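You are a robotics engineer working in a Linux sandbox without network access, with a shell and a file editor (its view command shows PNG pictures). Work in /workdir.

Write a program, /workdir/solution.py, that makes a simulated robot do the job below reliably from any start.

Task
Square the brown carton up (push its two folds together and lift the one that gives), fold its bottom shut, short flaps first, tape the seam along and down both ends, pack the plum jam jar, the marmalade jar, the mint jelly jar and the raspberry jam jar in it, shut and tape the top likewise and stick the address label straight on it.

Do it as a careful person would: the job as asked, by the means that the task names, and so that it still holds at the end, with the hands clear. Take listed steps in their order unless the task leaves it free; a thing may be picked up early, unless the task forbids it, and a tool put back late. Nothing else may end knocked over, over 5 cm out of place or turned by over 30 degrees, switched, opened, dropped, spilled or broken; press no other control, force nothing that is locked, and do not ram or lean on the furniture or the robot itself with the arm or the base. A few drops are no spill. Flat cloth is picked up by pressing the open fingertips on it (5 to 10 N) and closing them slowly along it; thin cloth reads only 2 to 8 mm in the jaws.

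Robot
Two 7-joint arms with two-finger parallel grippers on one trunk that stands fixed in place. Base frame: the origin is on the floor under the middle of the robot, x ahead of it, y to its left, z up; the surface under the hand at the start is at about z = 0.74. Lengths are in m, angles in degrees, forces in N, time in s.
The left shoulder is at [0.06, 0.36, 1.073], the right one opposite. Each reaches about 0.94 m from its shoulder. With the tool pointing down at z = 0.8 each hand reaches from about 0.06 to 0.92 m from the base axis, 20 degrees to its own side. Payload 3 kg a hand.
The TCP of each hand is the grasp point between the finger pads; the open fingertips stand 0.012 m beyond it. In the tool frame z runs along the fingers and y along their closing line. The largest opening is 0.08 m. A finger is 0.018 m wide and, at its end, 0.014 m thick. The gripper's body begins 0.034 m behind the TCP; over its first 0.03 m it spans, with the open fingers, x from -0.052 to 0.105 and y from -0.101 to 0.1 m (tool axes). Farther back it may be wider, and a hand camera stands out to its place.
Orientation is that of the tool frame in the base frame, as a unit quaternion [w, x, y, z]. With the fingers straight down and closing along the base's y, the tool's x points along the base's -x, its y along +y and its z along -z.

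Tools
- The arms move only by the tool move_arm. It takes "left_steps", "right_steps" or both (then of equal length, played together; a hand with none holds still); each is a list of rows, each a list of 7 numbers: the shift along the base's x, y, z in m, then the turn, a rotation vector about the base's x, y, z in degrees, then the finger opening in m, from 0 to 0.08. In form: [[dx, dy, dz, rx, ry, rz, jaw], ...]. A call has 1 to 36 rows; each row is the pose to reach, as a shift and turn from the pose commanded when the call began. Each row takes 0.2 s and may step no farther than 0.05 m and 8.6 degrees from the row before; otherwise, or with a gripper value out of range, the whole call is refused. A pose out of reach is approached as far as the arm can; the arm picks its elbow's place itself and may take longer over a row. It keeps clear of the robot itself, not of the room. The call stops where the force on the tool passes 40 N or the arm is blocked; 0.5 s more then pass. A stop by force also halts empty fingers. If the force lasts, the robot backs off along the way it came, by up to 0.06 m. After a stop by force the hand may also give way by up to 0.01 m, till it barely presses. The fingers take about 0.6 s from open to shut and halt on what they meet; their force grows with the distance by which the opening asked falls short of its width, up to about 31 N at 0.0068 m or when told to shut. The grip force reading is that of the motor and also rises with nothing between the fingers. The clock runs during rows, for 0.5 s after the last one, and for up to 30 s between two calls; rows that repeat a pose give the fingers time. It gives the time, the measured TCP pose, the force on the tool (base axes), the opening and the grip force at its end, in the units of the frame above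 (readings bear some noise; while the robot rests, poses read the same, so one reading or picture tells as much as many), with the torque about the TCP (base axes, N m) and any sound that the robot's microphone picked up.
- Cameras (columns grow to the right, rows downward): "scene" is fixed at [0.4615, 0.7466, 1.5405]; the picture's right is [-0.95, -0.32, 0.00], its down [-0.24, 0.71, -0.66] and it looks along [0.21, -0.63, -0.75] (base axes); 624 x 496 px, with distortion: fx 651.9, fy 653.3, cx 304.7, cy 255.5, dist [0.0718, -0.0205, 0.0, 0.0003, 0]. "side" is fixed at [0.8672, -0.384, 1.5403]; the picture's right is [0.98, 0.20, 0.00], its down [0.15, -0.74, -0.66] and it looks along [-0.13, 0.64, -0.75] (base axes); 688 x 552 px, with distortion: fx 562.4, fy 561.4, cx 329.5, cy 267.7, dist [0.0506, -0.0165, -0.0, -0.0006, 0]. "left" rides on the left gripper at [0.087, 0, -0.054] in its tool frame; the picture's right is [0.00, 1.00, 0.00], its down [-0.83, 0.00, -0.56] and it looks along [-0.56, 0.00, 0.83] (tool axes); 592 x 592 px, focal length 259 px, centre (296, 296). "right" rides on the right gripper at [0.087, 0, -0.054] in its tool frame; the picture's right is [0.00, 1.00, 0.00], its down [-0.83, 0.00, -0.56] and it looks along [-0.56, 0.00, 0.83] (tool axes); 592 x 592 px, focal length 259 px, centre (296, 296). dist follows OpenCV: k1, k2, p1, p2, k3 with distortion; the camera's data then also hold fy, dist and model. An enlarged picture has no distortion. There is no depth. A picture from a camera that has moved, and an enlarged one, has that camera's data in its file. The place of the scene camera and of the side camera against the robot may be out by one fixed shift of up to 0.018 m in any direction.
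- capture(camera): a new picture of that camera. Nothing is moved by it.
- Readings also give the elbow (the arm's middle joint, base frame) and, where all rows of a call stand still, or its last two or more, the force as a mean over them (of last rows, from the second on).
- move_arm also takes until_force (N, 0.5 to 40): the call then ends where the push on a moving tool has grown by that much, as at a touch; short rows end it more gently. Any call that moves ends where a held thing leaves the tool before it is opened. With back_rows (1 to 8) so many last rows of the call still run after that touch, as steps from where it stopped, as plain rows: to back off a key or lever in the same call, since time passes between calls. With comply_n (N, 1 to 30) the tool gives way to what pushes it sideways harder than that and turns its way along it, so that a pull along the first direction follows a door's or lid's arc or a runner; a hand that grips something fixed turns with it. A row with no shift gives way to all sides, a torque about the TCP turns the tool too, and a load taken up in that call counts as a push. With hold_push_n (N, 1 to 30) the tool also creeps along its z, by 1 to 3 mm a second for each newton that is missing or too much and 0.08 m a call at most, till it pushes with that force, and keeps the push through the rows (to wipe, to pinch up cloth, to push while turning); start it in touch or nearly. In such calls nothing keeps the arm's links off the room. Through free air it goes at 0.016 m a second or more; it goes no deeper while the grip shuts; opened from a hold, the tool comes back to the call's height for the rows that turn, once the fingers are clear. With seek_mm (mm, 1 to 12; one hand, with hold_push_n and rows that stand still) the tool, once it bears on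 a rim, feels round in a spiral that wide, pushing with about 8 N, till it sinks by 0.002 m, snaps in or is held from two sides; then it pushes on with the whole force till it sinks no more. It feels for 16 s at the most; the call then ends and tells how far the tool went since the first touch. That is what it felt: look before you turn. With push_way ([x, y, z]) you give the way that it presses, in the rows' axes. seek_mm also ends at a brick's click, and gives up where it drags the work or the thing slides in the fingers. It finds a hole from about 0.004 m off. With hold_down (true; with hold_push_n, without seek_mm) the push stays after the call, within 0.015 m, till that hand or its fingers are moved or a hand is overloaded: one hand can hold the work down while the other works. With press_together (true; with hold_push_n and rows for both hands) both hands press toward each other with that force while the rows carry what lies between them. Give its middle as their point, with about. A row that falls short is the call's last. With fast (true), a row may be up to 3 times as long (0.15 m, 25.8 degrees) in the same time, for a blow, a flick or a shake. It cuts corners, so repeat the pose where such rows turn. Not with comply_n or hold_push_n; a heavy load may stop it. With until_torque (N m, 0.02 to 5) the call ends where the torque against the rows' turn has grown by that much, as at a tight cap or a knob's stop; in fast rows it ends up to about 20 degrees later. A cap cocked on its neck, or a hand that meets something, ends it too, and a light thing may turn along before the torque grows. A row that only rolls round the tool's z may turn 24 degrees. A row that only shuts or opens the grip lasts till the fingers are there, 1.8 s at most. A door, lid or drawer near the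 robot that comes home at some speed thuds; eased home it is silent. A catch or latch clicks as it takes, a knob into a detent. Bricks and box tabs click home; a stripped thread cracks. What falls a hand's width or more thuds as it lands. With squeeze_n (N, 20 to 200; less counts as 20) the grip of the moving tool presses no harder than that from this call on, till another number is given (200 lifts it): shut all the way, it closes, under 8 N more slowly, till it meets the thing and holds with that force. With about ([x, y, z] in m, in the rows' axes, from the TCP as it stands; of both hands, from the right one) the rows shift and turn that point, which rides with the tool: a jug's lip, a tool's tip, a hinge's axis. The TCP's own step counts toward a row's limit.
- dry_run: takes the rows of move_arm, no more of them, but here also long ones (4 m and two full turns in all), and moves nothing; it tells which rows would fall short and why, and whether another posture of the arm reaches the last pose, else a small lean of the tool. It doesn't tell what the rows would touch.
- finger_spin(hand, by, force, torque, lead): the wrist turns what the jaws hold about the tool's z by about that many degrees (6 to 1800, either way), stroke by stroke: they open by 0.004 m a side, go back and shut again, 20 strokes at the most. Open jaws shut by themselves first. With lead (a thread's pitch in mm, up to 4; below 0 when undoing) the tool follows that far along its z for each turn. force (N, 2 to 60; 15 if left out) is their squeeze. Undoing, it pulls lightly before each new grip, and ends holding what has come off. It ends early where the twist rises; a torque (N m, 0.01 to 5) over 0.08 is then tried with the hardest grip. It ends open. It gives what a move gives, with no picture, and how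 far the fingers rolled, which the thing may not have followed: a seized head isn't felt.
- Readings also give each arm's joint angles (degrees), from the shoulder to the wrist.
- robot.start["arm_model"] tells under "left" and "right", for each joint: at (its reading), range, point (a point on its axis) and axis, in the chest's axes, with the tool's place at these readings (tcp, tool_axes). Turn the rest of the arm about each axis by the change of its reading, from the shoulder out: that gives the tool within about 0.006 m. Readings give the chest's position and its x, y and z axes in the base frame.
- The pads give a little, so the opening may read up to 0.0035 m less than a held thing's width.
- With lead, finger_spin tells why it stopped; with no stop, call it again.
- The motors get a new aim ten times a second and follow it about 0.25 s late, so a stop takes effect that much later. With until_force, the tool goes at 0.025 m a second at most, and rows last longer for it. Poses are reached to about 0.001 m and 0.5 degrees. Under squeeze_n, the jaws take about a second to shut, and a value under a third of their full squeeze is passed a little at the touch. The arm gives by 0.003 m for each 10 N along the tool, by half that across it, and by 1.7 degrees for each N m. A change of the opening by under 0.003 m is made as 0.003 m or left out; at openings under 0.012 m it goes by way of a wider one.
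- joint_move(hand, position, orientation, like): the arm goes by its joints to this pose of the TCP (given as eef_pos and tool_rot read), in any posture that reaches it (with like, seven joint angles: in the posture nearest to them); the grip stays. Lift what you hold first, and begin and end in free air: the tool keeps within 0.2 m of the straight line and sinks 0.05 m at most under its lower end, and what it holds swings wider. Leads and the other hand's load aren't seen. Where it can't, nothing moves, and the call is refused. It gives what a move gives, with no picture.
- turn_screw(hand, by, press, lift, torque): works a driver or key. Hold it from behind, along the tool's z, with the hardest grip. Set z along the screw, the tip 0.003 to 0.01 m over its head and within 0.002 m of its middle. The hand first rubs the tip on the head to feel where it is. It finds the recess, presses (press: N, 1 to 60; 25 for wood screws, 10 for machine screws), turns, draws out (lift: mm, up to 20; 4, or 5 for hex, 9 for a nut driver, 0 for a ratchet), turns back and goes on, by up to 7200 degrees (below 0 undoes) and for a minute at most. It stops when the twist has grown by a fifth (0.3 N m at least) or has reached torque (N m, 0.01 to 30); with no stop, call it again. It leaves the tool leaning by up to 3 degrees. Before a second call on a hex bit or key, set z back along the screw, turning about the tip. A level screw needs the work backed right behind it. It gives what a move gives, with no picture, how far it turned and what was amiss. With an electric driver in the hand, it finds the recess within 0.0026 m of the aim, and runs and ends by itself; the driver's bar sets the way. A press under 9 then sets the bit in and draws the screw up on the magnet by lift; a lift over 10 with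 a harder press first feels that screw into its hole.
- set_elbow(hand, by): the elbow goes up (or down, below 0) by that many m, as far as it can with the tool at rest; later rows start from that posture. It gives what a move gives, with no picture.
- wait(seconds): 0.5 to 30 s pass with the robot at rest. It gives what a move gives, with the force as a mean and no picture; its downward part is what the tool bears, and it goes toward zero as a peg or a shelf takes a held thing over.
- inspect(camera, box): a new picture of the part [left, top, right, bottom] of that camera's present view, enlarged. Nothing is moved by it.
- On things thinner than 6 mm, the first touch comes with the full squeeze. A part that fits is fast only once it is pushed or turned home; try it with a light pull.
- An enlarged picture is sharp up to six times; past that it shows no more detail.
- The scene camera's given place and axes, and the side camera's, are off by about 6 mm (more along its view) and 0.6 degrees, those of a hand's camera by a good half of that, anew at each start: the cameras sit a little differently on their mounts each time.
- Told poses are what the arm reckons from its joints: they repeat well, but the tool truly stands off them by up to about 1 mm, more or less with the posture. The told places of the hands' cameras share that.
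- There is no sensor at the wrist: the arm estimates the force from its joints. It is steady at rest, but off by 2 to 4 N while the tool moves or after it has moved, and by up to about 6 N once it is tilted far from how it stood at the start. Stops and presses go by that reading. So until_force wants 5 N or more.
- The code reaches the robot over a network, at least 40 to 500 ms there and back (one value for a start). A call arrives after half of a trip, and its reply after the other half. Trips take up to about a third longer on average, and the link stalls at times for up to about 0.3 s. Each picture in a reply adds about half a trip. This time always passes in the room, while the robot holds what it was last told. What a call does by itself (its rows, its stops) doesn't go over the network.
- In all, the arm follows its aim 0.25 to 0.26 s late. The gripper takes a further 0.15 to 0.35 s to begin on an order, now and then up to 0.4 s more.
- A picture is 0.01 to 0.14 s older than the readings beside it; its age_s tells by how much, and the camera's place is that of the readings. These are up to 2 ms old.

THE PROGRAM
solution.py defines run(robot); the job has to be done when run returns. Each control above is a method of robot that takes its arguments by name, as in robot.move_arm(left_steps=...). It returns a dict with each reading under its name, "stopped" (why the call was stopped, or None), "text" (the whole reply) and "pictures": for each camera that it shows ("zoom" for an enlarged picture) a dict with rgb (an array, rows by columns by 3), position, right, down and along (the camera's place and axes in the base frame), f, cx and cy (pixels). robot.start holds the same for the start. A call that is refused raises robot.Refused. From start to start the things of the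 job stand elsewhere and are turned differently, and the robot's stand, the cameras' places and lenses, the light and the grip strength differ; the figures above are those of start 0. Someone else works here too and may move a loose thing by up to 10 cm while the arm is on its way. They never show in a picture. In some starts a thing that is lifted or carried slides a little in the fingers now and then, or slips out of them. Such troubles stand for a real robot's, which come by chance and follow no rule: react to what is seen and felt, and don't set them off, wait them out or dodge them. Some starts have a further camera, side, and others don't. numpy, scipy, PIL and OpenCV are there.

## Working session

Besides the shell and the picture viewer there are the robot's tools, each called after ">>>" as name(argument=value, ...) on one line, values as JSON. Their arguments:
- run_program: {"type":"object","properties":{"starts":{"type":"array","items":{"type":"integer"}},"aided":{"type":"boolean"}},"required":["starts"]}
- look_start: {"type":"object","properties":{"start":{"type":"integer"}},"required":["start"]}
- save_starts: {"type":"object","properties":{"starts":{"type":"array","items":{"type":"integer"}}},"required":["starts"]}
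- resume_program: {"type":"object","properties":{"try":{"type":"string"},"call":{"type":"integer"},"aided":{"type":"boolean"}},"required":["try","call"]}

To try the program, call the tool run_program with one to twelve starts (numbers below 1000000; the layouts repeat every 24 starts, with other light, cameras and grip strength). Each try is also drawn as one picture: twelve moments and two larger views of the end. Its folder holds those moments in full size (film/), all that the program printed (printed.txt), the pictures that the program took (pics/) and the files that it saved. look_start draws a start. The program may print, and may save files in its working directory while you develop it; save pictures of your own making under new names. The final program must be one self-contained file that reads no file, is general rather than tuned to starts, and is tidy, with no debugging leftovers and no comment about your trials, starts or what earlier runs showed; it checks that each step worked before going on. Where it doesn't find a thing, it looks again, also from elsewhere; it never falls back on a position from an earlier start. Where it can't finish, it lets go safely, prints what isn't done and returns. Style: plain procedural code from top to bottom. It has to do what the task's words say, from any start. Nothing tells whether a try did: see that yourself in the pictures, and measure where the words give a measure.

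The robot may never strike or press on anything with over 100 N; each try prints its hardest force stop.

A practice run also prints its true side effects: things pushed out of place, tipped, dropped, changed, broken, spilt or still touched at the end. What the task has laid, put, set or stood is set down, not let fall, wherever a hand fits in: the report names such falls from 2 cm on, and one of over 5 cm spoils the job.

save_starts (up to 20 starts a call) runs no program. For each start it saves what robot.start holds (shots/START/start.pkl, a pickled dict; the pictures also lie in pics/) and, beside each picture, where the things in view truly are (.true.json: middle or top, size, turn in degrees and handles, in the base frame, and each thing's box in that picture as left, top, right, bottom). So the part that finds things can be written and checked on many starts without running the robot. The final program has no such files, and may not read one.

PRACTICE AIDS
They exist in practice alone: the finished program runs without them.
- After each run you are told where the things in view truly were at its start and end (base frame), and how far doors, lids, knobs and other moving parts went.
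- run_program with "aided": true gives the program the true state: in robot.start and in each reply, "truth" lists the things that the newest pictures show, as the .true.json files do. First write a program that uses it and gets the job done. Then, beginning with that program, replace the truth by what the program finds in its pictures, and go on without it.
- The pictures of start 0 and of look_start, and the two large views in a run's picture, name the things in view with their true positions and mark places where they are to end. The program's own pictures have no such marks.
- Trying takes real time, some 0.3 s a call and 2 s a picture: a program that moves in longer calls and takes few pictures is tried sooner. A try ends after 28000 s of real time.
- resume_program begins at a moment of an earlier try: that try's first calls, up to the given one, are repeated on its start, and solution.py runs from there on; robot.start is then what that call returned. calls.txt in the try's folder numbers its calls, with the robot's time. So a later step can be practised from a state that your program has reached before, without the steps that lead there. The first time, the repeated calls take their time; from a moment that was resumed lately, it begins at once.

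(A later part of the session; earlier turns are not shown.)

```bash
cd /workdir; ls runs | tail -8; grep -h TAPE runs/073_start*/log.txt | cut -c1-260 | head -60
```

```text
069_start0
070_start0
071_start0
072_start0
073_start0
073_start18
073_start3
073_start9
[148 344s] TAPE False [0.53 0.55 0.51 0.45 0.4  0.4  0.39 0.38 0.35 0.   0.53 0.51 0.54] slide -0.0011
[180 423s] TAPE False [0.55 0.55 0.49 0.43 0.43 0.41 0.4  0.37 0.35 0.   0.44 0.45] slide -0.0018
[212 503s] TAPE False [0.56 0.56 0.49 0.45 0.42 0.41 0.39 0.37 0.35 0.   0.44 0.46] slide -0.0003
[244 582s] TAPE False [0.57 0.55 0.51 0.44 0.41 0.42 0.39 0.37 0.36 0.   0.44 0.47] slide 0.0002
[258 602s] TAPE False [0.56 0.56 0.51 0.46 0.41 0.4  0.39 0.38 0.36 0.   0.54 0.55] slide 0.0002
[273 625s] TAPE False [0.58 0.55 0.5  0.45 0.42 0.44 0.39 0.38 0.36 0.   0.49 0.49] slide 0.0002
[287 644s] TAPE False [0.58 0.55 0.5  0.43 0.41 0.41 0.39 0.38 0.35 0.   0.5  0.49] slide 0.0002
[302 667s] TAPE False [0.56 0.55 0.5  0.45 0.43 0.42 0.41 0.36 0.36 0.   0.49 0.51] slide 0.0002
[316 687s] TAPE False [0.55 0.56 0.48 0.43 0.43 0.42 0.39 0.38 0.35 0.   0.5  0.53] slide 0.0002
[156 341s] TAPE False [0.54 0.51 0.45 0.42 0.39 0.39 0.36 0.33 0.   0.   0.45 0.44 0.49] slide -0.0005
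[187 419s] TAPE False [0.55 0.51 0.45 0.42 0.4  0.39 0.35 0.33 0.   0.   0.49 0.48] slide 0.0008
[219 498s] TAPE False [0.57 0.52 0.46 0.41 0.41 0.39 0.36 0.35 0.   0.   0.53 0.5 ] slide 0.0002
[252 570s] TAPE False [0.48 0.52 0.49 0.44 0.41 0.37 0.37 0.34 0.   0.   0.51 0.48] slide 0.0
[284 648s] TAPE False [0.51 0.49 0.46 0.42 0.39 0.38 0.34 0.33 0.   0.   0.5  0.47] slide -0.0009
[299 672s] TAPE False [0.5  0.51 0.45 0.42 0.38 0.37 0.36 0.34 0.   0.   0.51 0.49] slide -0.0009
[314 694s] TAPE False [0.53 0.49 0.46 0.41 0.37 0.37 0.34 0.32 0.   0.   0.51 0.48] slide -0.0009
[329 717s] TAPE False [0.5  0.49 0.45 0.41 0.37 0.37 0.34 0.32 0.   0.   0.52 0.47] slide -0.0009
[145 341s] TAPE False [0.52 0.52 0.48 0.45 0.43 0.41 0.38 0.38 0.34 0.   0.47 0.46 0.45] slide -0.0011
[177 420s] TAPE False [0.52 0.53 0.49 0.46 0.44 0.41 0.39 0.37 0.35 0.   0.44 0.44] slide -0.0013
[209 500s] TAPE False [0.53 0.52 0.49 0.46 0.44 0.41 0.4  0.37 0.35 0.   0.49 0.49] slide -0.0016
[241 579s] TAPE False [0.54 0.53 0.48 0.46 0.43 0.41 0.39 0.37 0.35 0.   0.54 0.53] slide -0.0005
[255 597s] TAPE False [0.53 0.52 0.48 0.44 0.43 0.42 0.4  0.38 0.34 0.   0.54 0.56] slide -0.0005
[270 620s] TAPE False [0.53 0.53 0.48 0.45 0.44 0.42 0.4  0.37 0.35 0.   0.53 0.56] slide -0.0005
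[284 639s] TAPE False [0.53 0.54 0.48 0.45 0.44 0.41 0.39 0.37 0.36 0.   0.54 0.55] slide -0.0005
[299 662s] TAPE False [0.53 0.52 0.48 0.45 0.43 0.41 0.39 0.37 0.36 0.   0.54 0.52] slide -0.0005
[313 680s] TAPE False [0.53 0.52 0.5  0.45 0.44 0.42 0.4  0.37 0.35 0.   0.57 0.53] slide -0.0005
[167 368s] TAPE False [0.57 0.53 0.49 0.44 0.43 0.41 0.38 0.35 0.   0.   0.47 0.49 0.49] slide -0.001
[199 444s] TAPE False [0.56 0.55 0.48 0.47 0.42 0.41 0.38 0.37 0.   0.   0.47 0.45] slide 0.0003
[230 518s] TAPE False [0.57 0.52 0.47 0.45 0.43 0.4  0.38 0.35 0.   0.   0.52 0.46] slide -0.0004
[262 594s] TAPE False [0.55 0.51 0.48 0.43 0.43 0.39 0.38 0.34 0.   0.   0.54 0.53] slide 0.0006
[276 611s] TAPE False [0.54 0.52 0.45 0.41 0.42 0.4  0.38 0.35 0.   0.   0.55 0.51] slide 0.0006
[291 632s] TAPE False [0.56 0.55 0.46 0.44 0.41 0.41 0.38 0.36 0.   0.   0.53 0.47] slide 0.0006
[305 649s] TAPE False [0.56 0.52 0.47 0.45 0.42 0.39 0.37 0.35 0.   0.   0.53 0.54] slide 0.0006
[320 671s] TAPE False [0.58 0.55 0.46 0.42 0.42 0.41 0.38 0.35 0.   0.   0.52 0.5 ] slide 0.0006
[334 688s] TAPE False [0.55 0.56 0.44 0.43 0.43 0.39 0.36 0.36 0.   0.   0.55 0.55] slide 0.0006
```

```bash
cd /workdir; cat fin/a_head.py fin/b_motion.py
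```

```text
"""Square up, shut, tape, pack and label the brown carton with two arms and their hand cameras."""
from types import SimpleNamespace

import cv2
import numpy as np
from scipy.spatial.transform import Rotation

HANDS = ("left", "right")
SIDE = {"left": 1, "right": -1}
JARS = ("plum jam jar", "marmalade jar", "mint jelly jar", "raspberry jam jar")

# Sizes of the things, in m.
LONG, SHORT, CARD = 0.200, 0.140, 0.003     # the carton's inner length and width, the card's thickness
WALL, FLAP = 0.096, 0.071                   # the walls' height, the flaps' length
INSET, FLAP_GAP = 0.0035, 0.003             # set-back of the short flaps' creases and of all flaps' sides
CARTON_FLOOR = 0.0075                       # the height of the shut bottom's inner face
FLAT_ANGLE = 2.7                            # degrees between the walls of the flat carton
JAR_RADIUS, JAR_HEIGHT, LID_SPOT = 0.026, 0.067, 0.021
LABEL_LENGTH, LABEL_WIDTH, FEEDER_HEIGHT = 0.100, 0.060, 0.075

# The tape gun as it lies, from the middle of its roll: x toward the roller, z from the table.
ROLL_RADIUS, HUB_RADIUS, ROLL_TOP = 0.053, 0.036, 0.058
HANDLE_ENDS, HANDLE_SIDES, HANDLE_TOP = (-0.186, -0.062), (-0.0375, -0.017), 0.045
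GUN_GRIP, ROLLER = (-0.0725, -0.027, 0.029), (0.107, -0.061, 0.029)
GUN_TILT = -18      # the hand's lean on the handle at which the tail bears on the camera, so that the gun cannot droop

# Colours under white light: log(R/G), log(B/G), their spread, and the range of log brightness against the picture's.
COLOURS = {
    "card": (0.19, -0.33, 0.07, -9, 9),
    "table": (-0.14, -0.23, 0.07, -9, 9),
    "gold": (0.13, -0.48, 0.12, -9, 9),
    "red": (1.01, -0.12, 0.20, -9, 9),
    "roll": (0.38, -0.70, 0.12, -9, 9),
    "tape": (0.38, -0.62, 0.11, -9, 9),
    "paper": (0.00, -0.04, 0.07, 0.1, 9),
    "feeder": (-0.04, 0.06, 0.10, -9, -0.45),
    "plum jam jar": (0.59, 0.31, 0.18, -9, 9),
    "marmalade jar": (0.66, -0.93, 0.15, -9, 9),
    "mint jelly jar": (-0.50, -0.77, 0.18, -9, 9),
    "raspberry jam jar": (1.20, 0.12, 0.20, -9, 9),
}

S = SimpleNamespace()   # the robot, its latest readings and what has been found so far


class Failed(Exception):
    """A step could not be done."""


# ---------------------------------------------------------------- geometry

def vec(*values):
    return np.array(values, float)


def unit(v):
    return v / np.linalg.norm(v)


def sin(degrees):
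    return np.sin(np.radians(degrees))


def cos(degrees):
    return np.cos(np.radians(degrees))


def rot_x(a):
    return np.array([[1, 0, 0], [0, cos(a), -sin(a)], [0, sin(a), cos(a)]])


def rot_y(a):
    return np.array([[cos(a), 0, sin(a)], [0, 1, 0], [-sin(a), 0, cos(a)]])


def rot_z(a):
    return np.array([[cos(a), -sin(a), 0], [sin(a), cos(a), 0], [0, 0, 1]])


def tool_axes(fingers, camera):
    """The tool's orientation from the way its fingers point and the side its camera is on."""
    return np.column_stack([camera, np.cross(fingers, camera), fingers])


X, Y, Z = np.eye(3)
DOWN = tool_axes(-Z, -X)


# ---------------------------------------------------------------- moving the arms
# A pose is (position, orientation, opening); a part that is None or left out stays as it is.
# A fourth part gives the length of the steps by which it is approached.

# Arm postures, as joint angles, for a hand that points down with its camera toward the robot, outward or away.
CAMERA_NEAR = (5, 0, 5, 118, 0, 62, 10)
CAMERA_OUT = (5, 10, 8, 105, 15, 62, -85)
CAMERA_FAR = (20, 25, 10, 100, 0, 50, -140)


def position(hand):
    return np.array(S.reading[hand + "_eef_pos"])


def orientation(hand):
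    return Rotation.from_quat(np.roll(S.reading[hand + "_tool_rot"], -1)).as_matrix()


def opening(hand):
    return S.reading[hand + "_width"]


def reset_aim(hand):
    """The arm drops its commanded pose for the measured one after a stop; keep in step with it."""
    S.aim[hand] = (position(hand), orientation(hand), S.aim[hand][2])


def turn_between(a, b):
    return Rotation.from_matrix(b @ a.T).as_rotvec(degrees=True)


def rows_through(targets, step, turn):
    """Per hand, the poses in small steps along straight lines through its targets; the hands keep in time."""
    rows = {hand: [S.aim[hand]] for hand in targets}
    for k in range(max(map(len, targets.values()))):
        legs = {}
        for hand, poses in targets.items():
            old, new = rows[hand][-1], (*poses[min(k, len(poses) - 1)], None, None, None)
            point, axes, jaws, pace = (was if wanted is None else wanted for was, wanted in zip((*old, step), new))
            legs[hand] = (old, point - old[0], turn_between(old[1], axes), jaws, pace)
        count = int(np.ceil(max(max(np.linalg.norm(shift) / pace, np.linalg.norm(spin) / turn, 1) - 1e-9
                                for _, shift, spin, _, pace in legs.values())))
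        for hand, (old, shift, spin, jaws, _) in legs.items():
            for share in np.arange(1, count + 1) / count:
                spun = Rotation.from_rotvec(share * spin, degrees=True).as_matrix()
                rows[hand].append((old[0] + share * shift, spun @ old[1], jaws))
    return {hand: poses[1:] for hand, poses in rows.items()}


def move(left=None, right=None, step=0.045, turn=8, hold=0, exact=True, **options):
    """Take one or both hands to a pose, or through a list of poses; gives the reply.

    step and turn: the most per row. hold: rows to stand still at the end. exact: falling short is a failure.
    """
    targets = {hand: poses if isinstance(poses, list) else [poses]
               for hand, poses in zip(HANDS, (left, right)) if poses is not None}
    rows = {hand: poses + poses[-1:] * hold for hand, poses in rows_through(targets, step, turn).items()}
    while any(rows.values()):
        steps = {hand + "_steps": [[*map(float, p - S.aim[hand][0]), *map(float, turn_between(S.aim[hand][1], r)), float(j)]
                                   for p, r, j in poses[:36]] for hand, poses in rows.items()}
        S.reading = S.robot.move_arm(**steps, **options)
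        for hand, poses in rows.items():
            S.aim[hand], rows[hand] = poses[:36][-1], poses[36:]
        if S.reading["stopped"]:
            for hand in HANDS:
                reset_aim(hand)
            if "until_force" in options and "as was asked" in S.reading["stopped"]:
                break
            if "left the tool" in S.reading["stopped"]:
                S.holding = None
            raise Failed(S.reading["stopped"])
        for hand in rows:
            if hand + " hand out of reach" in S.reading["text"]:
                short = np.linalg.norm(position(hand) - S.aim[hand][0])
                reset_aim(hand)
                if exact and short > 0.015:
                    raise Failed(f"the {hand} hand cannot reach its pose")
    return S.reading


def move_hand(hand, poses, **options):
    return move(**{hand: poses}, **options)


def move_both(poses_of, **options):
    """poses_of(side) gives the poses of the left (1) and of the right (-1) hand."""
    return move(poses_of(1), poses_of(-1), **options)


def set_jaws(hand, width):
    move_hand(hand, (None, None, width), hold=2)


def shifted(hand, *shift):
    return (S.aim[hand][0] + vec(*shift),)


def above(pose, height):
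    return (pose[0] + height * Z, *pose[1:])


def slowly(pose, step=0.01):
    return (*pose, None, None)[:3] + (step,)


def wait(seconds):
    S.reading = S.robot.wait(seconds=seconds)


def swing(hand, pose, posture):
    """Go through free air to a pose by the joints, ending near the given posture."""
    quaternion = np.roll(Rotation.from_matrix(pose[1]).as_quat(), 1)
    try:
        S.reading = S.robot.joint_move(hand=hand, position=pose[0].tolist(), orientation=quaternion.tolist(),
                                       like=list(posture))
    except S.robot.Refused as refusal:
        raise Failed(f"the {hand} arm cannot change its posture: {refusal}") from None
    reset_aim(hand)
    if S.reading["stopped"]:
        raise Failed(S.reading["stopped"])


def travel(poses, posture):
    """Take hands that are in free air to their poses: straight if they are near the posture, else by the joints."""
    for hand, pose in poses.items():
        off = np.abs(np.array(S.reading[hand + "_joint angles"]) - posture)
        if off[:6].max() > 45 or off[6] > 130:
            swing(hand, pose, posture)
    move(**poses, hold=1, exact=False)


def withdraw(*hands):
    """Lift hands straight up, then out to their own side, clear above everything on the table."""
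    lifted, aside = {}, {}
    for hand in hands:
        x, y, z = S.aim[hand][0]
        top = max(z, S.table + 0.36)
        lifted[hand] = (vec(x, y, min(top, z + 0.14)),)
        aside[hand] = (vec(min(x, S.edge + 0.11), SIDE[hand] * max(SIDE[hand] * y, 0.2), top),)
    for poses in (lifted, aside):
        if any(np.linalg.norm(poses[hand][0] - S.aim[hand][0]) > 0.02 for hand in hands):
            move(**poses, exact=False)


def park(*hands):
    withdraw(*hands)
    travel({hand: (vec(S.edge - 0.08, SIDE[hand] * 0.46, S.table + 0.36), DOWN, 0.08) for hand in hands}, CAMERA_NEAR)


def by_tip(point, axes, jaws, edge=0):
    """The pose that puts the fingertips at a point: their middle (0), their camera-side edge (1) or the other edge (-1)."""
    return point - axes @ vec(0.009 * edge, 0, 0.012), axes, jaws


def sideways(side, lean):
    """Pointing down, the camera to the left (1) or right (-1), leaning that way by some degrees."""
    return rot_x(-side * lean) @ rot_z(-side * 90) @ DOWN


def endways(end, lean):
    """Pointing down, the camera away from the robot (1) or toward it (-1), leaning that way by some degrees."""
    return rot_y(end * lean) @ rot_z(90 + 90 * end) @ DOWN
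```

```bash
cd /workdir; cat fin/e_steps.py
```

```text
# ---------------------------------------------------------------- squaring the carton up

def obstacles():
    """The loose things round the carton, as discs: x, y, radius."""
    discs = [(*S.places[name], JAR_RADIUS) for name in JARS if name in S.places]
    x, y, turn = S.places["label"]
    discs.append((x + 0.03 * cos(turn), y + 0.03 * sin(turn), 0.085))
    x, y, turn = S.places["tape gun"]
    discs.append((x, y, ROLL_RADIUS))
    for along in np.linspace(*HANDLE_ENDS, 5):
        discs.append((*(vec(x, y, 0) + rot_z(turn) @ vec(along, GUN_GRIP[1], 0))[:2], 0.02))
    return np.array(discs)


def free_band():
    """From where to where, right to left, the front of the table is free."""
    x, y, radius = obstacles().T
    half = np.sqrt(np.maximum(radius ** 2 - np.maximum(x - S.edge - 0.2, 0) ** 2, 0))
    left = y > 0.05
    return (np.max((y + half)[~left & (half > 0)], initial=-0.4), np.min((y - half)[left & (half > 0)], initial=0.4))


def slide_path(start, goal):
    """The way for the flat carton that keeps it farthest from the other things."""
    discs = obstacles()

    def clearance(place):
        local = (discs[:, :2] - place[:2]) @ rot_z(place[2])[:2, :2] + (0, SHORT / 2)
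        outside = np.maximum(np.abs(local) - (WALL / 2 + FLAP, (LONG + SHORT) / 2), 0)
        return np.min(np.linalg.norm(outside, axis=1) - discs[:, 2])

    shares = [vec(x, y, turn) for x in (0.5, 0) for y in (0.5, 1, 0) for turn in (0.5, 1, 0)]
    paths = [np.vstack([np.linspace(start, via, 7)[1:], np.linspace(via, goal, 7)[1:]])
             for via in (start + share * (goal - start) for share in shares)]
    return max(paths, key=lambda path: min(0.02, *map(clearance, path[1:])))


def slide_carton():
    """Drag the lying carton square to the table's edge, with its bottom flaps sticking out over it."""
    def on_carton(place, height):
        frame = rot_z(place[2])
        return by_tip(vec(*place[:2], S.table + height) + frame @ vec(-0.01, -0.06, 0), frame @ endways(-1, 12), 0.08, 1)

    right, left = free_band()
    goal = vec(S.edge + 0.068, min(max(left - 0.24, right + 0.275), left - 0.17, 0.07), 0)
    for _ in range(6):
        find_carton()
        start = S.carton[:3]
        if np.all(np.abs(start - goal) < (0.009, 0.01, 4)):
            return
        top = 0.012 + SHORT * sin(S.carton[3])
        move(on_carton(start, top + 0.12), (vec(S.edge, -0.33, S.table + 0.36),), exact=False)
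        move(on_carton(start, top + 0.01))
        move(on_carton(start, -0.005), step=0.01, until_force=14)
        height = position("left")[2] - on_carton(start, 0)[0][2] - 0.004
        path = slide_path(start, goal + np.clip(goal - start, -0.005, 0.005) * (1, 1, 0))
        move([on_carton(place, height) for place in (start, *path)], step=0.012, turn=4, hold=1)
        S.carton[:4] = (*goal, FLAT_ANGLE)
    raise Failed("the carton cannot be slid to the table's edge")


def feel_table():
    """Find the table's height by touching it beside the carton."""
    x, y = S.carton[:2]
    spot = vec(x - 0.02, y - LONG / 2 - SHORT - 0.02, S.table)
    move(right=[by_tip(spot + height * Z, sideways(-1, 0), 0.04) for height in (0.15, 0.02)])
    move(right=by_tip(spot - 0.02 * Z, sideways(-1, 0), 0.04), step=0.004, until_force=6)
    if not S.reading["stopped"]:
        raise Failed("the table was not felt")
    S.table = position("right")[2] - 0.012


def open_folds():
    """Push the two folds together, lift the right one along its arc and hold it till the creases have given."""
    x, y, turn, start = S.carton[:4]
    frame = rot_z(turn)

    def at_fold(side, angle, push, shift=0.0):
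        origin = vec(x, y + shift, S.table)
        if side > 0:
            lean = np.interp(angle, (40, 55, 75), (-6, 10, 27))
            tip = vec(0, LONG / 2 - push, 0.001 + 0.018 * max(sin(lean), 0))
            return by_tip(origin + frame @ tip, frame @ sideways(1, lean), 0.04, -1)
        tip = vec(0, -LONG / 2 - SHORT * cos(angle) + push, SHORT * sin(angle) + 0.004)
        return by_tip(origin + frame @ tip, frame @ sideways(-1, 0), 0.04, -1)

    def arc(angles, shift=0.0):
        pushes = np.interp(angles, (6, 12, 20, 30, 60, 75), (0.015, 0.010, 0.005, 0.003, 0.002, 0.0005))
        return lambda side: [at_fold(side, angle, push, shift) for angle, push in zip(angles, pushes)]

    start = start if start > 8 else 2
    shift = min(0, free_band()[1] - 0.168 - (y + LONG / 2))
    move_both(lambda side: [above(at_fold(side, start, -0.011), height) for height in (0.15, 0.02)])
    move_both(lambda side: at_fold(side, start, -0.011), step=0.007)
    move_both(arc([start]), step=0.003, hold=3)
    move_both(arc(np.linspace(start, 32, 18)[1:]), step=0.004, hold=2)
    if abs(S.reading["left_force"][1]) > 13:    # still stiff: the flat carton has tipped up as a whole
        move_both(arc(np.linspace(32, start, 10)), step=0.008)
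        move_both(lambda side: at_fold(side, start, -0.011), step=0.007)
        raise Failed("the folds did not give")
    move_both(arc([32], shift), step=0.012)
    move_both(arc(np.arange(34, 77, 2), shift), step=0.005, turn=3)
    wait(8)
    move_both(arc(np.arange(74, 37, -4), shift), step=0.01, turn=4)
    move_both(arc([38]), step=0.012)
    move_both(lambda side: [at_fold(side, 32, -0.004), at_fold(side, 25, -0.015)], step=0.008)
    S.carton[3] = 30


def work_spot():
    """Where the standing carton is best reached by both hands: x, y, turn."""
    return vec(S.edge + 0.11, min(0.04, free_band()[1] - 0.225), -10)


def stand_bottom_up():
    """Pinch the right bottom flap, bend the walls past square till they keep it, and stand the carton on its top flaps."""
    x, y, turn, start = S.carton[:4]
    origin, frame = vec(x, y, S.table), rot_z(turn)

    def pinch(angle, back=0.0, jaws=0.0):
        along, normal = vec(0, -cos(angle), sin(angle)), vec(0, sin(angle), cos(angle))
        point = vec(-0.094 - back, -LONG / 2, CARD) + 0.065 * along - CARD / 2 * normal
        return origin + frame @ point, frame @ tool_axes(X, along), jaws

    park("left")
    ready = pinch(start, 0.07, 0.022)
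    move(right=(vec(S.edge - 0.06, y - 0.25, S.table + 0.26),))
    swing("right", above(ready, 0.17), (72, 48, -25, 138, -127, 77, 79))
    move(right=ready)
    move(right=pinch(start, 0, 0.022), step=0.02)
    set_jaws("right", 0)
    if opening("right") < 0.001:
        move(right=[pinch(start, 0, 0.022), ready, above(ready, 0.17)])
        raise Failed("the bottom flap was missed")
    move(right=[pinch(angle) for angle in np.linspace(start, 134, 22)[1:]])
    wait(16)
    move(right=[pinch(angle) for angle in np.linspace(134, 90, 10)[1:]], hold=1)

    held, axes, _ = pinch(90)
    pivot = origin + frame @ vec(WALL / 2 + FLAP, 0, 0)
    goal = work_spot()
    pivot_goal = vec(*goal[:2], S.table) + rot_z(goal[2]) @ vec(0, (SHORT + CARD) / 2, 0)

    def tipped(angle, overshoot):
        share = np.clip((angle - 10) / 70, 0, 1)
        motion = rot_z(turn + share * (goal[2] - 90 - overshoot - turn)) @ rot_y(angle) @ frame.T
        return pivot + share * (pivot_goal - pivot) + motion @ (held - pivot) + 0.001 * Z, motion @ axes

    move(right=[tipped(angle, 12) for angle in range(3, 91, 3)], hold=1)
    move(right=tipped(90, 0), step=0.01, turn=3)
    set_jaws("right", 0.03)
    S.attitude, S.carton = "standing", vec(*goal, 88, 0, 0, 0, 0)
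    find_carton()


def square_up():
    slide_carton()
    if S.carton[3] < 18:
        open_folds()
        find_carton()
        if S.carton[3] < 18:
            raise Failed("the carton did not open")
    stand_bottom_up()


# ---------------------------------------------------------------- folding the flaps
# The standing carton's flaps are far (1) and near (-1), the short ones, and left (1) and right (-1), the long ones.

def top_frame():
    """The middle of the plane of the upper long flaps' creases, and the carton's axes: x runs along the seam."""
    foot = FLAP if S.other_end == 0 else CARD / 2 + 0.0005
    return vec(*S.carton[:2], S.table + foot + WALL), rot_z(S.carton[2])


def in_carton(point, axes, jaws, edge):
    """by_tip for a point and an orientation that are given in the carton's top frame."""
    origin, frame = top_frame()
    return by_tip(origin + frame @ point, frame @ axes, jaws, edge)


def splay_long():
    """Bend both long flaps outward till they stay out of the way."""
    def inside(side, angle):
        return in_carton(vec(0, side * (0.0685 + 0.055 * sin(angle)), 0.055 * cos(angle)), sideways(side, 20), 0.06, 1)

    start = min(-17, -S.carton[6:8].max() - 12)
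    move_both(lambda side: [above(inside(side, start), 0.08), inside(side, start)])
    move_both(lambda side: [inside(side, angle) for angle in np.linspace(start, 90, 17)[1:]])
    wait(6)
    move_both(lambda side: [inside(side, angle) for angle in np.linspace(90, 30, 8)[1:]])
    S.carton[6:8] = -48
    find_carton()
    if S.carton[6:8].max() > -30:
        raise Failed("the long flaps do not stay open")


def splay_short():
    """Bend both short flaps outward, so that the hand fits in with a jar."""
    def inside(end, angle):
        lean = 35 if end < 0 else np.clip(angle, 0, 60) / 3
        if end < 0 and angle < lean:    # the flap's edge rides on the leaning finger
            angle = lean - np.degrees(np.arcsin(min(1, 0.072 * sin(lean - angle) / 0.055)))
        axes = endways(end, -end * lean)
        return in_carton(vec(end * (0.0985 + 0.055 * sin(angle)), 0, 0.055 * cos(angle) - 0.004), axes, 0.05, 1)

    def both(angles):
        move([inside(-1, angle) for angle in angles], [inside(1, angle) for angle in angles])

    ready = above(inside(-1, -9), 0.1)
    move(left=(ready[0] + vec(-0.05, 0.2, 0.06), ready[1]))
    swing("right", above(inside(1, -9), 0.12), CAMERA_FAR)
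    move(left=[(ready[0] + vec(-0.05, 0.1, 0),), ready])
    both([-9])
    both(np.linspace(-9, 95, 17)[1:])
    wait(6)
    both(np.linspace(95, 35, 8)[1:])
    move(shifted("left", 0, 0, 0.1), shifted("right", 0, 0, 0.1), exact=False)
    withdraw("left")
    S.carton[4:6] = -50
    find_carton()
    if S.carton[4:6].max() > -30:
        raise Failed("the short flaps do not stay open")


def drag_short(end):
    """Fold an upright short flap by pressing on its edge and leading that inward; this does not tip the empty carton."""
    def on_edge(angle):
        if angle <= 90:
            inward, up = 0.072 * sin(angle) - 0.0015 * cos(angle), 0.072 * cos(angle) + CARD * sin(angle)
        else:
            inward, up = 0.058 * sin(angle) + 0.014, 0.058 * cos(angle) + CARD
        return in_carton(vec(end * (LONG / 2 - inward), -0.015, up - 0.0065), sideways(1, 0), 0.0, 0)

    start = S.carton[4 if end > 0 else 5]
    move(above(on_edge(start), 0.09), (vec(S.edge, -0.3, S.table + 0.36),))
    move(above(on_edge(start), 0.02))
    move(on_edge(start), step=0.01, hold=1)
    move([on_edge(angle) for angle in np.linspace(start, 112, 23)[1:]], hold=1)
    wait(6)
    move([on_edge(angle) for angle in np.linspace(112, 60, 8)[1:]])


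def push_short(end):
    """Fold a splayed short flap of the packed carton by pushing it from outside."""
    hand = "right" if end > 0 else "left"

    def outside(angle, gap=0.0):
        lean = np.interp(angle, (-70, -30, 60, 102), (18, 12, 12, 14) if end > 0 else (0, 0, 12, 14))
        axes = endways(end, -lean)
        along, normal = vec(-end * sin(angle), 0, cos(angle)), vec(end * cos(angle), 0, sin(angle))
        crease = vec(end * (LONG / 2 + gap), 0, -0.004) + CARD * normal
        tip = crease + 0.057 * along if angle > lean else crease + 0.072 * along + 0.015 * axes[:, 2]
        return in_carton(tip, axes, 0.04, -1)

    start = min(S.carton[4 if end > 0 else 5] - 8, 40)
    park(*(other for other in HANDS if other != hand))
    travel({hand: above(outside(start, 0.012), 0.09)}, CAMERA_FAR if end > 0 else (-15, 0, 0, 130, 0, 55, -15))
    move_hand(hand, outside(start, 0.012))
    move_hand(hand, [outside(angle) for angle in np.linspace(start, 102, 32)])
    wait(8)
    move_hand(hand, [outside(angle) for angle in np.linspace(102, 50, 8)[1:]])


def fold_short():
    """Fold both short flaps so far in that the long ones close over them."""
    for end, index in ((1, 4), (-1, 5)):
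        if S.carton[index] < 35:
            (drag_short if S.other_end == 0 else push_short)(end)
            S.carton[index] = 62
            find_carton()
            if S.carton[index] < 35:
                raise Failed("a short flap does not stay in")


def on_long(side, angle, radius=0.05, gap=0.0):
    """The fingertips on the outside of a long flap that is folded in by an angle."""
    axes = sideways(side, 38)
    along, normal = vec(0, -side * sin(angle), cos(angle)), vec(0, side * cos(angle), sin(angle))
    crease = vec(0, side * SHORT / 2, 0) + (CARD + gap) * normal
    tip = crease + radius * along if angle > -38 else crease + 0.072 * along + (0.072 - radius) * axes[:, 2]
    return in_carton(tip + 0.018 * max(0, -axes[:, 0] @ normal) * normal, axes, 0.06, -1)


def fold_long():
    """Hold the short flaps down, fold the long flaps over them and press them till they stay well in."""
    def approach(side):
        start = min(S.carton[6 if side > 0 else 7] - 7, 45)
        ready = on_long(side, start, gap=0.012)
        return start, [(ready[0] + vec(0, side * 0.03, 0.1), *ready[1:]), ready]

    holding = in_carton(vec(0, 0.028, -0.005), sideways(1, 10), 0.08, 0)
    start, way_in = approach(-1)
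    move([above(holding, 0.12), above(holding, 0.06)], way_in[0])
    move(holding, step=0.015, hold=2)
    move(right=way_in[1])
    move(right=[on_long(-1, angle) for angle in np.arange(start + 5, 61, 5)], hold=1)
    move(shifted("left", 0, 0.03, 0.11))
    move(right=[on_long(-1, angle) for angle in range(65, 91, 5)] + [on_long(-1, 90, gap=-0.006)], hold=1)
    start, way_in = approach(1)
    move(way_in)
    move([on_long(1, angle) for angle in np.arange(start + 5, 91, 5)] + [on_long(1, 90, gap=-0.004)], hold=1)
    wait(8)
    move_both(lambda side: [on_long(side, angle) for angle in range(85, 39, -5)])
    S.carton[4:8] = 75, 75, 52, 52
    find_carton()
    if S.carton[6:8].min() < 35:
        raise Failed("the long flaps do not stay in")


def shut_flaps():
    if S.carton[4:6].min() < 35 and S.carton[6:8].max() > -30:
        splay_long()
    fold_short()
    fold_long()


# ---------------------------------------------------------------- taping

def gun_grip(place, height=0.0, jaws=0.0):
    x, y, turn = place
    return vec(x, y, S.table + height) + rot_z(turn) @ vec(*GUN_GRIP), rot_z(turn) @ rot_y(GUN_TILT) @ DOWN, jaws


def look_at_gun():
    """Find the tape gun, ending with a look from close above it."""
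    for _ in range(5):
        before = S.places["tape gun"]
        travel({"right": (gun_grip(before, 0.14)[0], rot_z(before[2]) @ endways(-1, 10), 0.05)}, CAMERA_NEAR)
        place = see_gun([look("right")])
        S.places["tape gun"] = find("tape gun", see_gun, ["right"]) if place is None else place
< truncated lines 331-382 >
...ight=gun_grip(S.gun_home), until_force=7)
    point, back = position("right"), rot_z(S.gun_home[2]) @ -X
    rest = point[2] - gun_grip(S.gun_home)[0][2]
    move(right=[(point + rest * (away * back - down * Z),) for away, down in ((0.4, 0.17), (0.6, 0.45), (0.6, 1))], step=0.012)
    release_gun()


def roller_at(x, z, pitch=0, yaw=0, y=0.0):
    """The gun on its side, its roller at a place over the seam."""
    origin, frame = top_frame()
    axes = frame @ rot_z(yaw) @ rot_y(pitch) @ tool_axes(Y, Z)
    lever = DOWN @ (vec(*ROLLER) - GUN_GRIP + S.gun_slide * X)
    return origin + frame @ vec(x, y, z) - axes @ lever, axes @ rot_y(GUN_TILT), 0.0


def rolling(step, *path):
    return [slowly(roller_at(*point), step) for point in path]


def tape_far_end():
    """Bring the gun behind the carton, roll it up the far end and set it on the top."""
    low = -0.055 if S.other_end == 0 else -0.042
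    S.gun_slide = 0.0
    way = gun_low(S.aim["right"], roller_at(0.03, 0, y=-0.27))
    way += [(vec(*roller_at(0.135, 0, y=y)[0][:2], way[-1][0][2]),) for y in (-0.13, 0)]
    move(right=way)
    check_gun()
    S.strips += 1
    heard = move(right=[roller_at(0.135, low), *rolling(0.008, (0.107, low), (0.107, low), (0.107, 0.026))])["text"]
    check_gun()
    if "rip" not in heard:
        raise Failed("the tape did not take on the far end")
    move(right=rolling(0.007, (0.096, 0.026), (0.096, 0.012)), hold=1)
    S.gun_slide = np.clip(position("right")[2] - roller_at(0.096, 0.0165)[0][2], -0.003, 0.015)


def tape_near_end():
    """Roll the gun on, round the corner and down the near end, and rock its blade onto the tape."""
    move(right=rolling(0.011, (-0.098, 0.0075), (-0.108, 0.009, -15), (-0.118, 0.007, -55))
         + rolling(0.0055, (-0.116, -0.003, -55), (-0.106, -0.006, -55)) + rolling(0.008, (-0.101, -0.054, -55)), turn=7)
    for yaw in (4, 8):
        if "snap" in move(right=rolling(0.01, *((-0.103, -0.054, pitch, yaw) for pitch in (-47, -43, -41, -41))))["text"]:
            break


def lay_tape():
    """Tape the seam from the far end to the near one, while the left hand holds the flaps."""
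    def straddle(height, jaws):
        return in_carton(vec(-0.055, 0, height), endways(-1, 35), jaws, 1)

    ready = straddle(0.13, 0.05)
    park("right")
    swing("left", (ready[0] + 0.03 * Y, ready[1]), (20, 10, -40, 130, 60, 30, -80))
    move(straddle(0.09, 0.05))
    move([straddle(0.045, 0.05), straddle(0.02, 0.035), straddle(-0.005, 0.03)], step=0.012, hold=2)
    grip_gun()
    tape_far_end()
    move(right=rolling(0.01, (0.088, 0.0075), (0.0, 0.0075)))
    move([shifted("left", -0.01, 0, 0.06), shifted("left", -0.01, 0.12, 0.06), on_long(1, 90, 0.03, 0.03),
          slowly(on_long(1, 90, 0.03, -0.007))])
    tape_near_end()
    put_gun_back(rolling(0.015, (-0.135, -0.054, -41)) + [roller_at(-0.135, -0.04, -41, y=-0.16)])


def tape_shows(view, spots):
    """Whether tape covers all these spots of the seam, given as (x, z), going by its colour against the card beside it."""
    origin, frame = top_frame()
    points = np.array([[(x, y, z) for y in np.linspace(-0.06, 0.06, 21)] for x, z in spots])
    colours = sample(view.colours, project(view, origin + points @ frame.T))
    orange = colours[..., 0] - colours[..., 1]
    card = np.minimum(orange[:, :3].mean(axis=1), orange[:, -3:].mean(axis=1))
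    return np.all(np.median(orange[:, 8:13], axis=1) - card > 0.1)


def seam_taped(depth):
    """Look from the near and from the far side whether tape runs along the seam and that far down both ends."""
    find_carton()
    origin, frame = top_frame()
    leg = np.arange(-0.01, -depth, -0.02)
    park("left")
    travel({"right": by_tip(origin + frame @ vec(-0.13, 0, 0.08), frame @ endways(-1, 20), 0.08)}, CAMERA_NEAR)
    if not tape_shows(look("right"), [(x, CARD) for x in np.linspace(-0.09, 0.09, 10)] + [(-LONG / 2 - CARD, z) for z in leg]):
        return False
    travel({"right": by_tip(origin + frame @ vec(0.14, -0.03, 0.08), frame @ endways(1, -18), 0.08)}, CAMERA_FAR)
    return tape_shows(look("right"), [(LONG / 2 + CARD, z) for z in leg])


def tidy_gun():
    """See to it that the gun lies where it was found."""
    for _ in range(3):
        off = look_at_gun() - S.gun_home
        if np.linalg.norm(off[:2]) < 0.025 and abs(off[2]) < 12:
            return
        grip_gun()
        put_gun_back([gun_grip(S.places["tape gun"], 0.025)])
    raise Failed("the tape gun does not lie in its place")


def tape_seam():
    """Lay strips till one is whole; only the first has to reach all the way down the ends."""
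    while S.strips == 0 or not seam_taped(0.06 if S.strips == 1 else 0.04):
        if S.strips == 4:
            raise Failed("the tape does not take")
        lay_tape()
        S.carton[4:8] = 90
    tidy_gun()
    S.strips, S.gun_home = 0, None


# ---------------------------------------------------------------- turning the carton over

def tip_on_end():
    """Take the carton between both hands and tip it away from the robot, onto its far end."""
    middle, frame = top_frame()
    middle, goal = middle - WALL / 2 * Z, work_spot()

    def beside(side, centre, tip, gap):
        tipped = frame @ rot_y(tip)
        return by_tip(centre + tipped @ vec(-0.035, side * (SHORT / 2 + CARD + gap), 0.016),
                      tipped @ rot_y(-45) @ rot_x(-side * 78) @ rot_z(side * 90) @ DOWN, 0.04, 1)

    def centre_at(tip):
        x, y = middle[:2] + (goal[:2] - middle[:2]) * tip / 90
        return vec(x, y, S.table + (LONG / 2 + CARD) * sin(tip) + (WALL / 2 + FLAP) * cos(tip) + 0.004)

    for hand, posture in zip(HANDS, ((5, 30, 0, 112, 90, 80, 0), (10, 30, 5, 120, 115, 65, -5))):
        swing(hand, beside(SIDE[hand], middle + 0.13 * Z, 30, 0.05), posture)
    move_both(lambda side: beside(side, middle, 0, 0.02))
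    move_both(lambda side: beside(side, middle, 0, -0.005), step=0.01, hold=2)
    move_both(lambda side: [beside(side, centre_at(tip), tip, -0.005) for tip in range(0, 91, 5)]
              + [beside(side, centre_at(90) - 0.005 * Z, 90, -0.005)], hold=1)
    move_both(lambda side: [beside(side, centre_at(90), 90, 0.02),
                            beside(side, centre_at(90) + vec(-0.03, 0, 0.15), 40, 0.04)])
    S.attitude, S.other_end, S.carton = "on end", 90, vec(*goal[:2], S.carton[2], 90, 0, 0, 0, 0)
    find_carton()


def stand_upright():
    """Pinch the right top flap and tip the carton on, onto its taped bottom."""
    middle, frame, goal = vec(*S.carton[:2], S.table + LONG / 2 + CARD), rot_z(S.carton[2]), work_spot() - (0.01, 0, 0)

    def pinch(tip, back=0.0, jaws=0.0):
        tipped = rot_z(S.carton[2] + (goal[2] - S.carton[2]) * tip / 90) @ rot_y(tip)
        x, y = middle[:2] + (goal[:2] - middle[:2]) * tip / 90
        centre = vec(x, y, S.table + (LONG / 2 + CARD) * cos(tip) + (WALL + CARD) / 2 * sin(tip))
        fold = S.carton[7]
        point = vec(-WALL / 2 - 0.059 * cos(fold) - back, -(SHORT + CARD) / 2 + 0.059 * sin(fold), 0)
        return centre + tipped @ point, tipped @ tool_axes(X, Z), jaws

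    park("left")
    swing("right", above(pinch(0, 0.07), 0.2), (68, 36, -11, 131, -112, 79, -10))
    move(right=[above(pinch(0, 0.07, 0.03), 0.03), pinch(0, 0.04, 0.03), pinch(0, 0, 0.03)])
    set_jaws("right", 0)
    if opening("right") < 0.001:
        move(right=[pinch(0, 0, 0.03), pinch(0, 0.07, 0.03)])
        raise Failed("the top flap was missed")
    move(right=[pinch(tip) for tip in range(0, 91, 5)], hold=1)
    set_jaws("right", 0.03)
    S.attitude, S.carton[:3] = "standing", goal
    find_carton()


def turn_over():
    if S.other_end == 0:
        tip_on_end()
    if S.attitude == "on end":
        stand_upright()


# ---------------------------------------------------------------- packing

def open_top():
    if S.carton[6:8].max() > -30:
        splay_long()
    if S.carton[4:6].max() > -30:
        splay_short()


def grip_turn(name, wanted):
    """The hand's turn, near the wanted one, at which the open fingers keep clear of the other jars."""
    others = [S.places[other] for other in JARS if other != name and other in S.places]

    def merit(turn):
        fingers = [S.places[name] + side * 0.042 * vec(-sin(turn), cos(turn)) for side in (1, -1)]
        clearance = min([np.linalg.norm(finger - other) for finger in fingers for other in others], default=1)
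        return min(clearance, 0.055) - 1e-5 * abs(turn - wanted)

    return max(range(-100, 61, 10), key=merit)


def look_at_jar(name, wanted_turn):
    """Find a jar, ending with a look from close above it, the hand turned to take it."""
    for _ in range(5):
        before = S.places[name]
        travel({"left": (vec(*before, S.table + JAR_HEIGHT + 0.17), rot_z(grip_turn(name, wanted_turn)) @ DOWN, 0.07)}, CAMERA_NEAR)
        if not inside_carton(before):
            move((vec(*before, S.table + JAR_HEIGHT + 0.06),), hold=1)
        place = see_jar([look("left")], name)
        S.places[name] = find(name, lambda views: see_jar(views, name), ["left"]) if place is None else place
        if place is not None and np.linalg.norm(place - before) < 0.015:
            return place
    raise Failed(f"the {name} cannot be made out")


def inside_carton(place):
    return np.all(np.abs((place - S.carton[:2]) @ rot_z(S.carton[2])[:2, :2]) < (LONG / 2, SHORT / 2))


def lid_point(place, height=0.0):
    return vec(*place, S.table + JAR_HEIGHT - 0.002 + height)


def put_jar_back():
    place = S.places[S.holding]
    height = max(position("left")[2] - lid_point(place)[2], 0.17)
    move([(lid_point(position("left")[:2], height),), (lid_point(place, height), rot_z(grip_turn(S.holding, 0)) @ DOWN),
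          (lid_point(place, 0.04),)], step=0.03)
    move((lid_point(place),), until_force=8)
    set_jaws("left", 0.07)
    S.holding = None


def lower_jar_in(name, end, side):
    """Take a jar by its lid and set it into one quarter of the carton, leaning toward the middle to clear the short flap."""
    lid = lid_point(S.places[name])
    move([(lid + 0.03 * Z,), slowly((lid,), 0.015)], step=0.03)
    set_jaws("left", 0)
    if abs(opening("left") - 2 * JAR_RADIUS) > 0.006:
        raise Failed(f"the {name} was missed")
    S.holding = name
    frame, lean = rot_z(S.carton[2]), rot_y(-end * 12)
    foot = vec(*S.carton[:2], S.table + CARTON_FLOOR) + frame @ vec(end * (0.046 - JAR_RADIUS), side * 0.031, 0)
    down = foot + frame @ lean @ vec(end * JAR_RADIUS, 0, JAR_HEIGHT - 0.002)
    turned = rot_z(side * 90) @ DOWN
    move([slowly((lid + 0.02 * Z,)), (lid + 0.165 * Z,), (down + 0.155 * Z, frame @ turned),
          (down + 0.07 * Z, frame @ lean @ turned), slowly((down + 0.02 * Z,), 0.02)])
    move((down,), step=0.01, hold=1, until_force=8)
    move((S.aim["left"][0] + frame @ vec(end * 0.005, 0, 0), None, 0.07), hold=2)
    S.holding = None
    move((down + 0.19 * Z,))


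def pack_jar(name, end, side):
    park("right")
    if not inside_carton(look_at_jar(name, S.carton[2] + side * 90)):
        lower_jar_in(name, end, side)
    place = see_jar(find_carton(), name, CARTON_FLOOR, S.carton[:2])
    if place is None or not inside_carton(place):
        raise Failed(f"the {name} does not stand in the carton")
    del S.places[name]


def pack():
    open_top()
    for name, end, side in zip(JARS, (1, -1, 1, -1), (-1, -1, 1, 1)):
        if name in S.places:
            pack_jar(name, end, side)


# ---------------------------------------------------------------- labelling

def at_label(origin, frame, x, z, jaws=None):
    """The left fingertips in a label's plane of symmetry, pointing forward and down, one finger under the other."""
    return by_tip(origin + frame @ vec(x, 0, z), frame @ rot_y(50) @ tool_axes(X, Y), jaws)


def pick_label():
    """Pinch the label's free end and peel it off the feeder, after a look from close above."""
    for _ in range(4):
        x, y, turn = before = S.places["label"]
        origin = vec(x, y, S.table + FEEDER_HEIGHT)
        travel({"left": (origin + vec(-0.04, 0, 0.13), endways(-1, 10), 0.04)}, CAMERA_NEAR)
        place = see_label([look("left")])
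        S.places["label"] = find("label", see_label, ["left"]) if place is None else place
        if place is None or np.linalg.norm(place[:2] - before[:2]) > 0.03:
            continue
        origin, frame = vec(*place[:2], origin[2]), rot_z(place[2])
        swing("left", at_label(origin, frame, -0.08, 0.13), (0, 35, 0, 110, 0, -10, -90))
        move([at_label(origin, frame, -0.06, 0.03, 0.04), at_label(origin, frame, -0.035, 0.001)], step=0.02, hold=1)
        move(at_label(origin, frame, -0.035, 0.001, 0.03), hold=1)
        move(at_label(origin, frame, -0.030, 0.013, 0.018), step=0.005, hold=1)
        move(at_label(origin, frame, -0.029, 0.015, 0.0), hold=3)
        move([at_label(origin, frame, -0.04, 0.04), at_label(origin, frame, -0.08, 0.17)], step=0.015)
        S.holding = "label"
        return
    raise Failed("the label cannot be gripped")


def label_frame():
    """Where the label goes: on the left flap, along the seam."""
    origin, frame = top_frame()
    return origin + frame @ vec(0, 0.034, 0.001), frame


def lay_label():
    """Lay the label down from its far end on and draw the fingers off it, while the right hand holds the carton."""
    origin, frame = label_frame()

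    def laying(angle):
        hinge = 2 * LABEL_LENGTH / 3
        return at_label(origin, frame, LABEL_LENGTH / 2 - hinge * cos(angle) - 0.018 * cos(50),
                        hinge * sin(angle) + 0.018 * sin(50))

    holding = on_long(-1, 90, 0.012, -0.005)
    travel({"right": above(holding, 0.12)}, CAMERA_OUT)
    move(right=above(holding, 0.02))
    move(right=holding, step=0.008, hold=1)
    pick_label()
    move(above(laying(58), 0.06))
    move(laying(58), step=0.01, hold=1)
    move([laying(angle) for angle in range(54, -3, -4)], hold=1)
    S.holding = None
    del S.places["label"]
    set_jaws("left", 0.02)
    move([at_label(origin, frame, -0.05, 0.018), at_label(origin, frame, -0.09, 0.03)], step=0.005)
    move(at_label(origin, frame, -0.13, 0.12))


def find_stuck_label():
    views = find_carton()
    origin, _ = label_frame()
    place = fit_label(views, (*origin[:2], S.carton[2]), origin[2] + 0.002)
    if place is None:
        raise Failed("the label is not on the carton")
    return place


def stick_label():
    if "label" in S.places:
        lay_label()
    x, y, turn = find_stuck_label()
    origin, frame = vec(x, y, label_frame()[0][2]), rot_z(turn)
    park("right")
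    for along in (0.033, 0.0, -0.025, -0.04):
        spot = by_tip(origin + frame @ vec(along, 0, 0), frame @ DOWN, 0.0)
        travel({"left": above(spot, 0.035)}, CAMERA_NEAR)
        move(above(spot, -0.0035), step=0.008, hold=2)
        move(above(spot, 0.035), step=0.015)
    if abs(find_stuck_label()[2] - S.carton[2]) > 8:
        raise Failed("the label does not lie straight")
```

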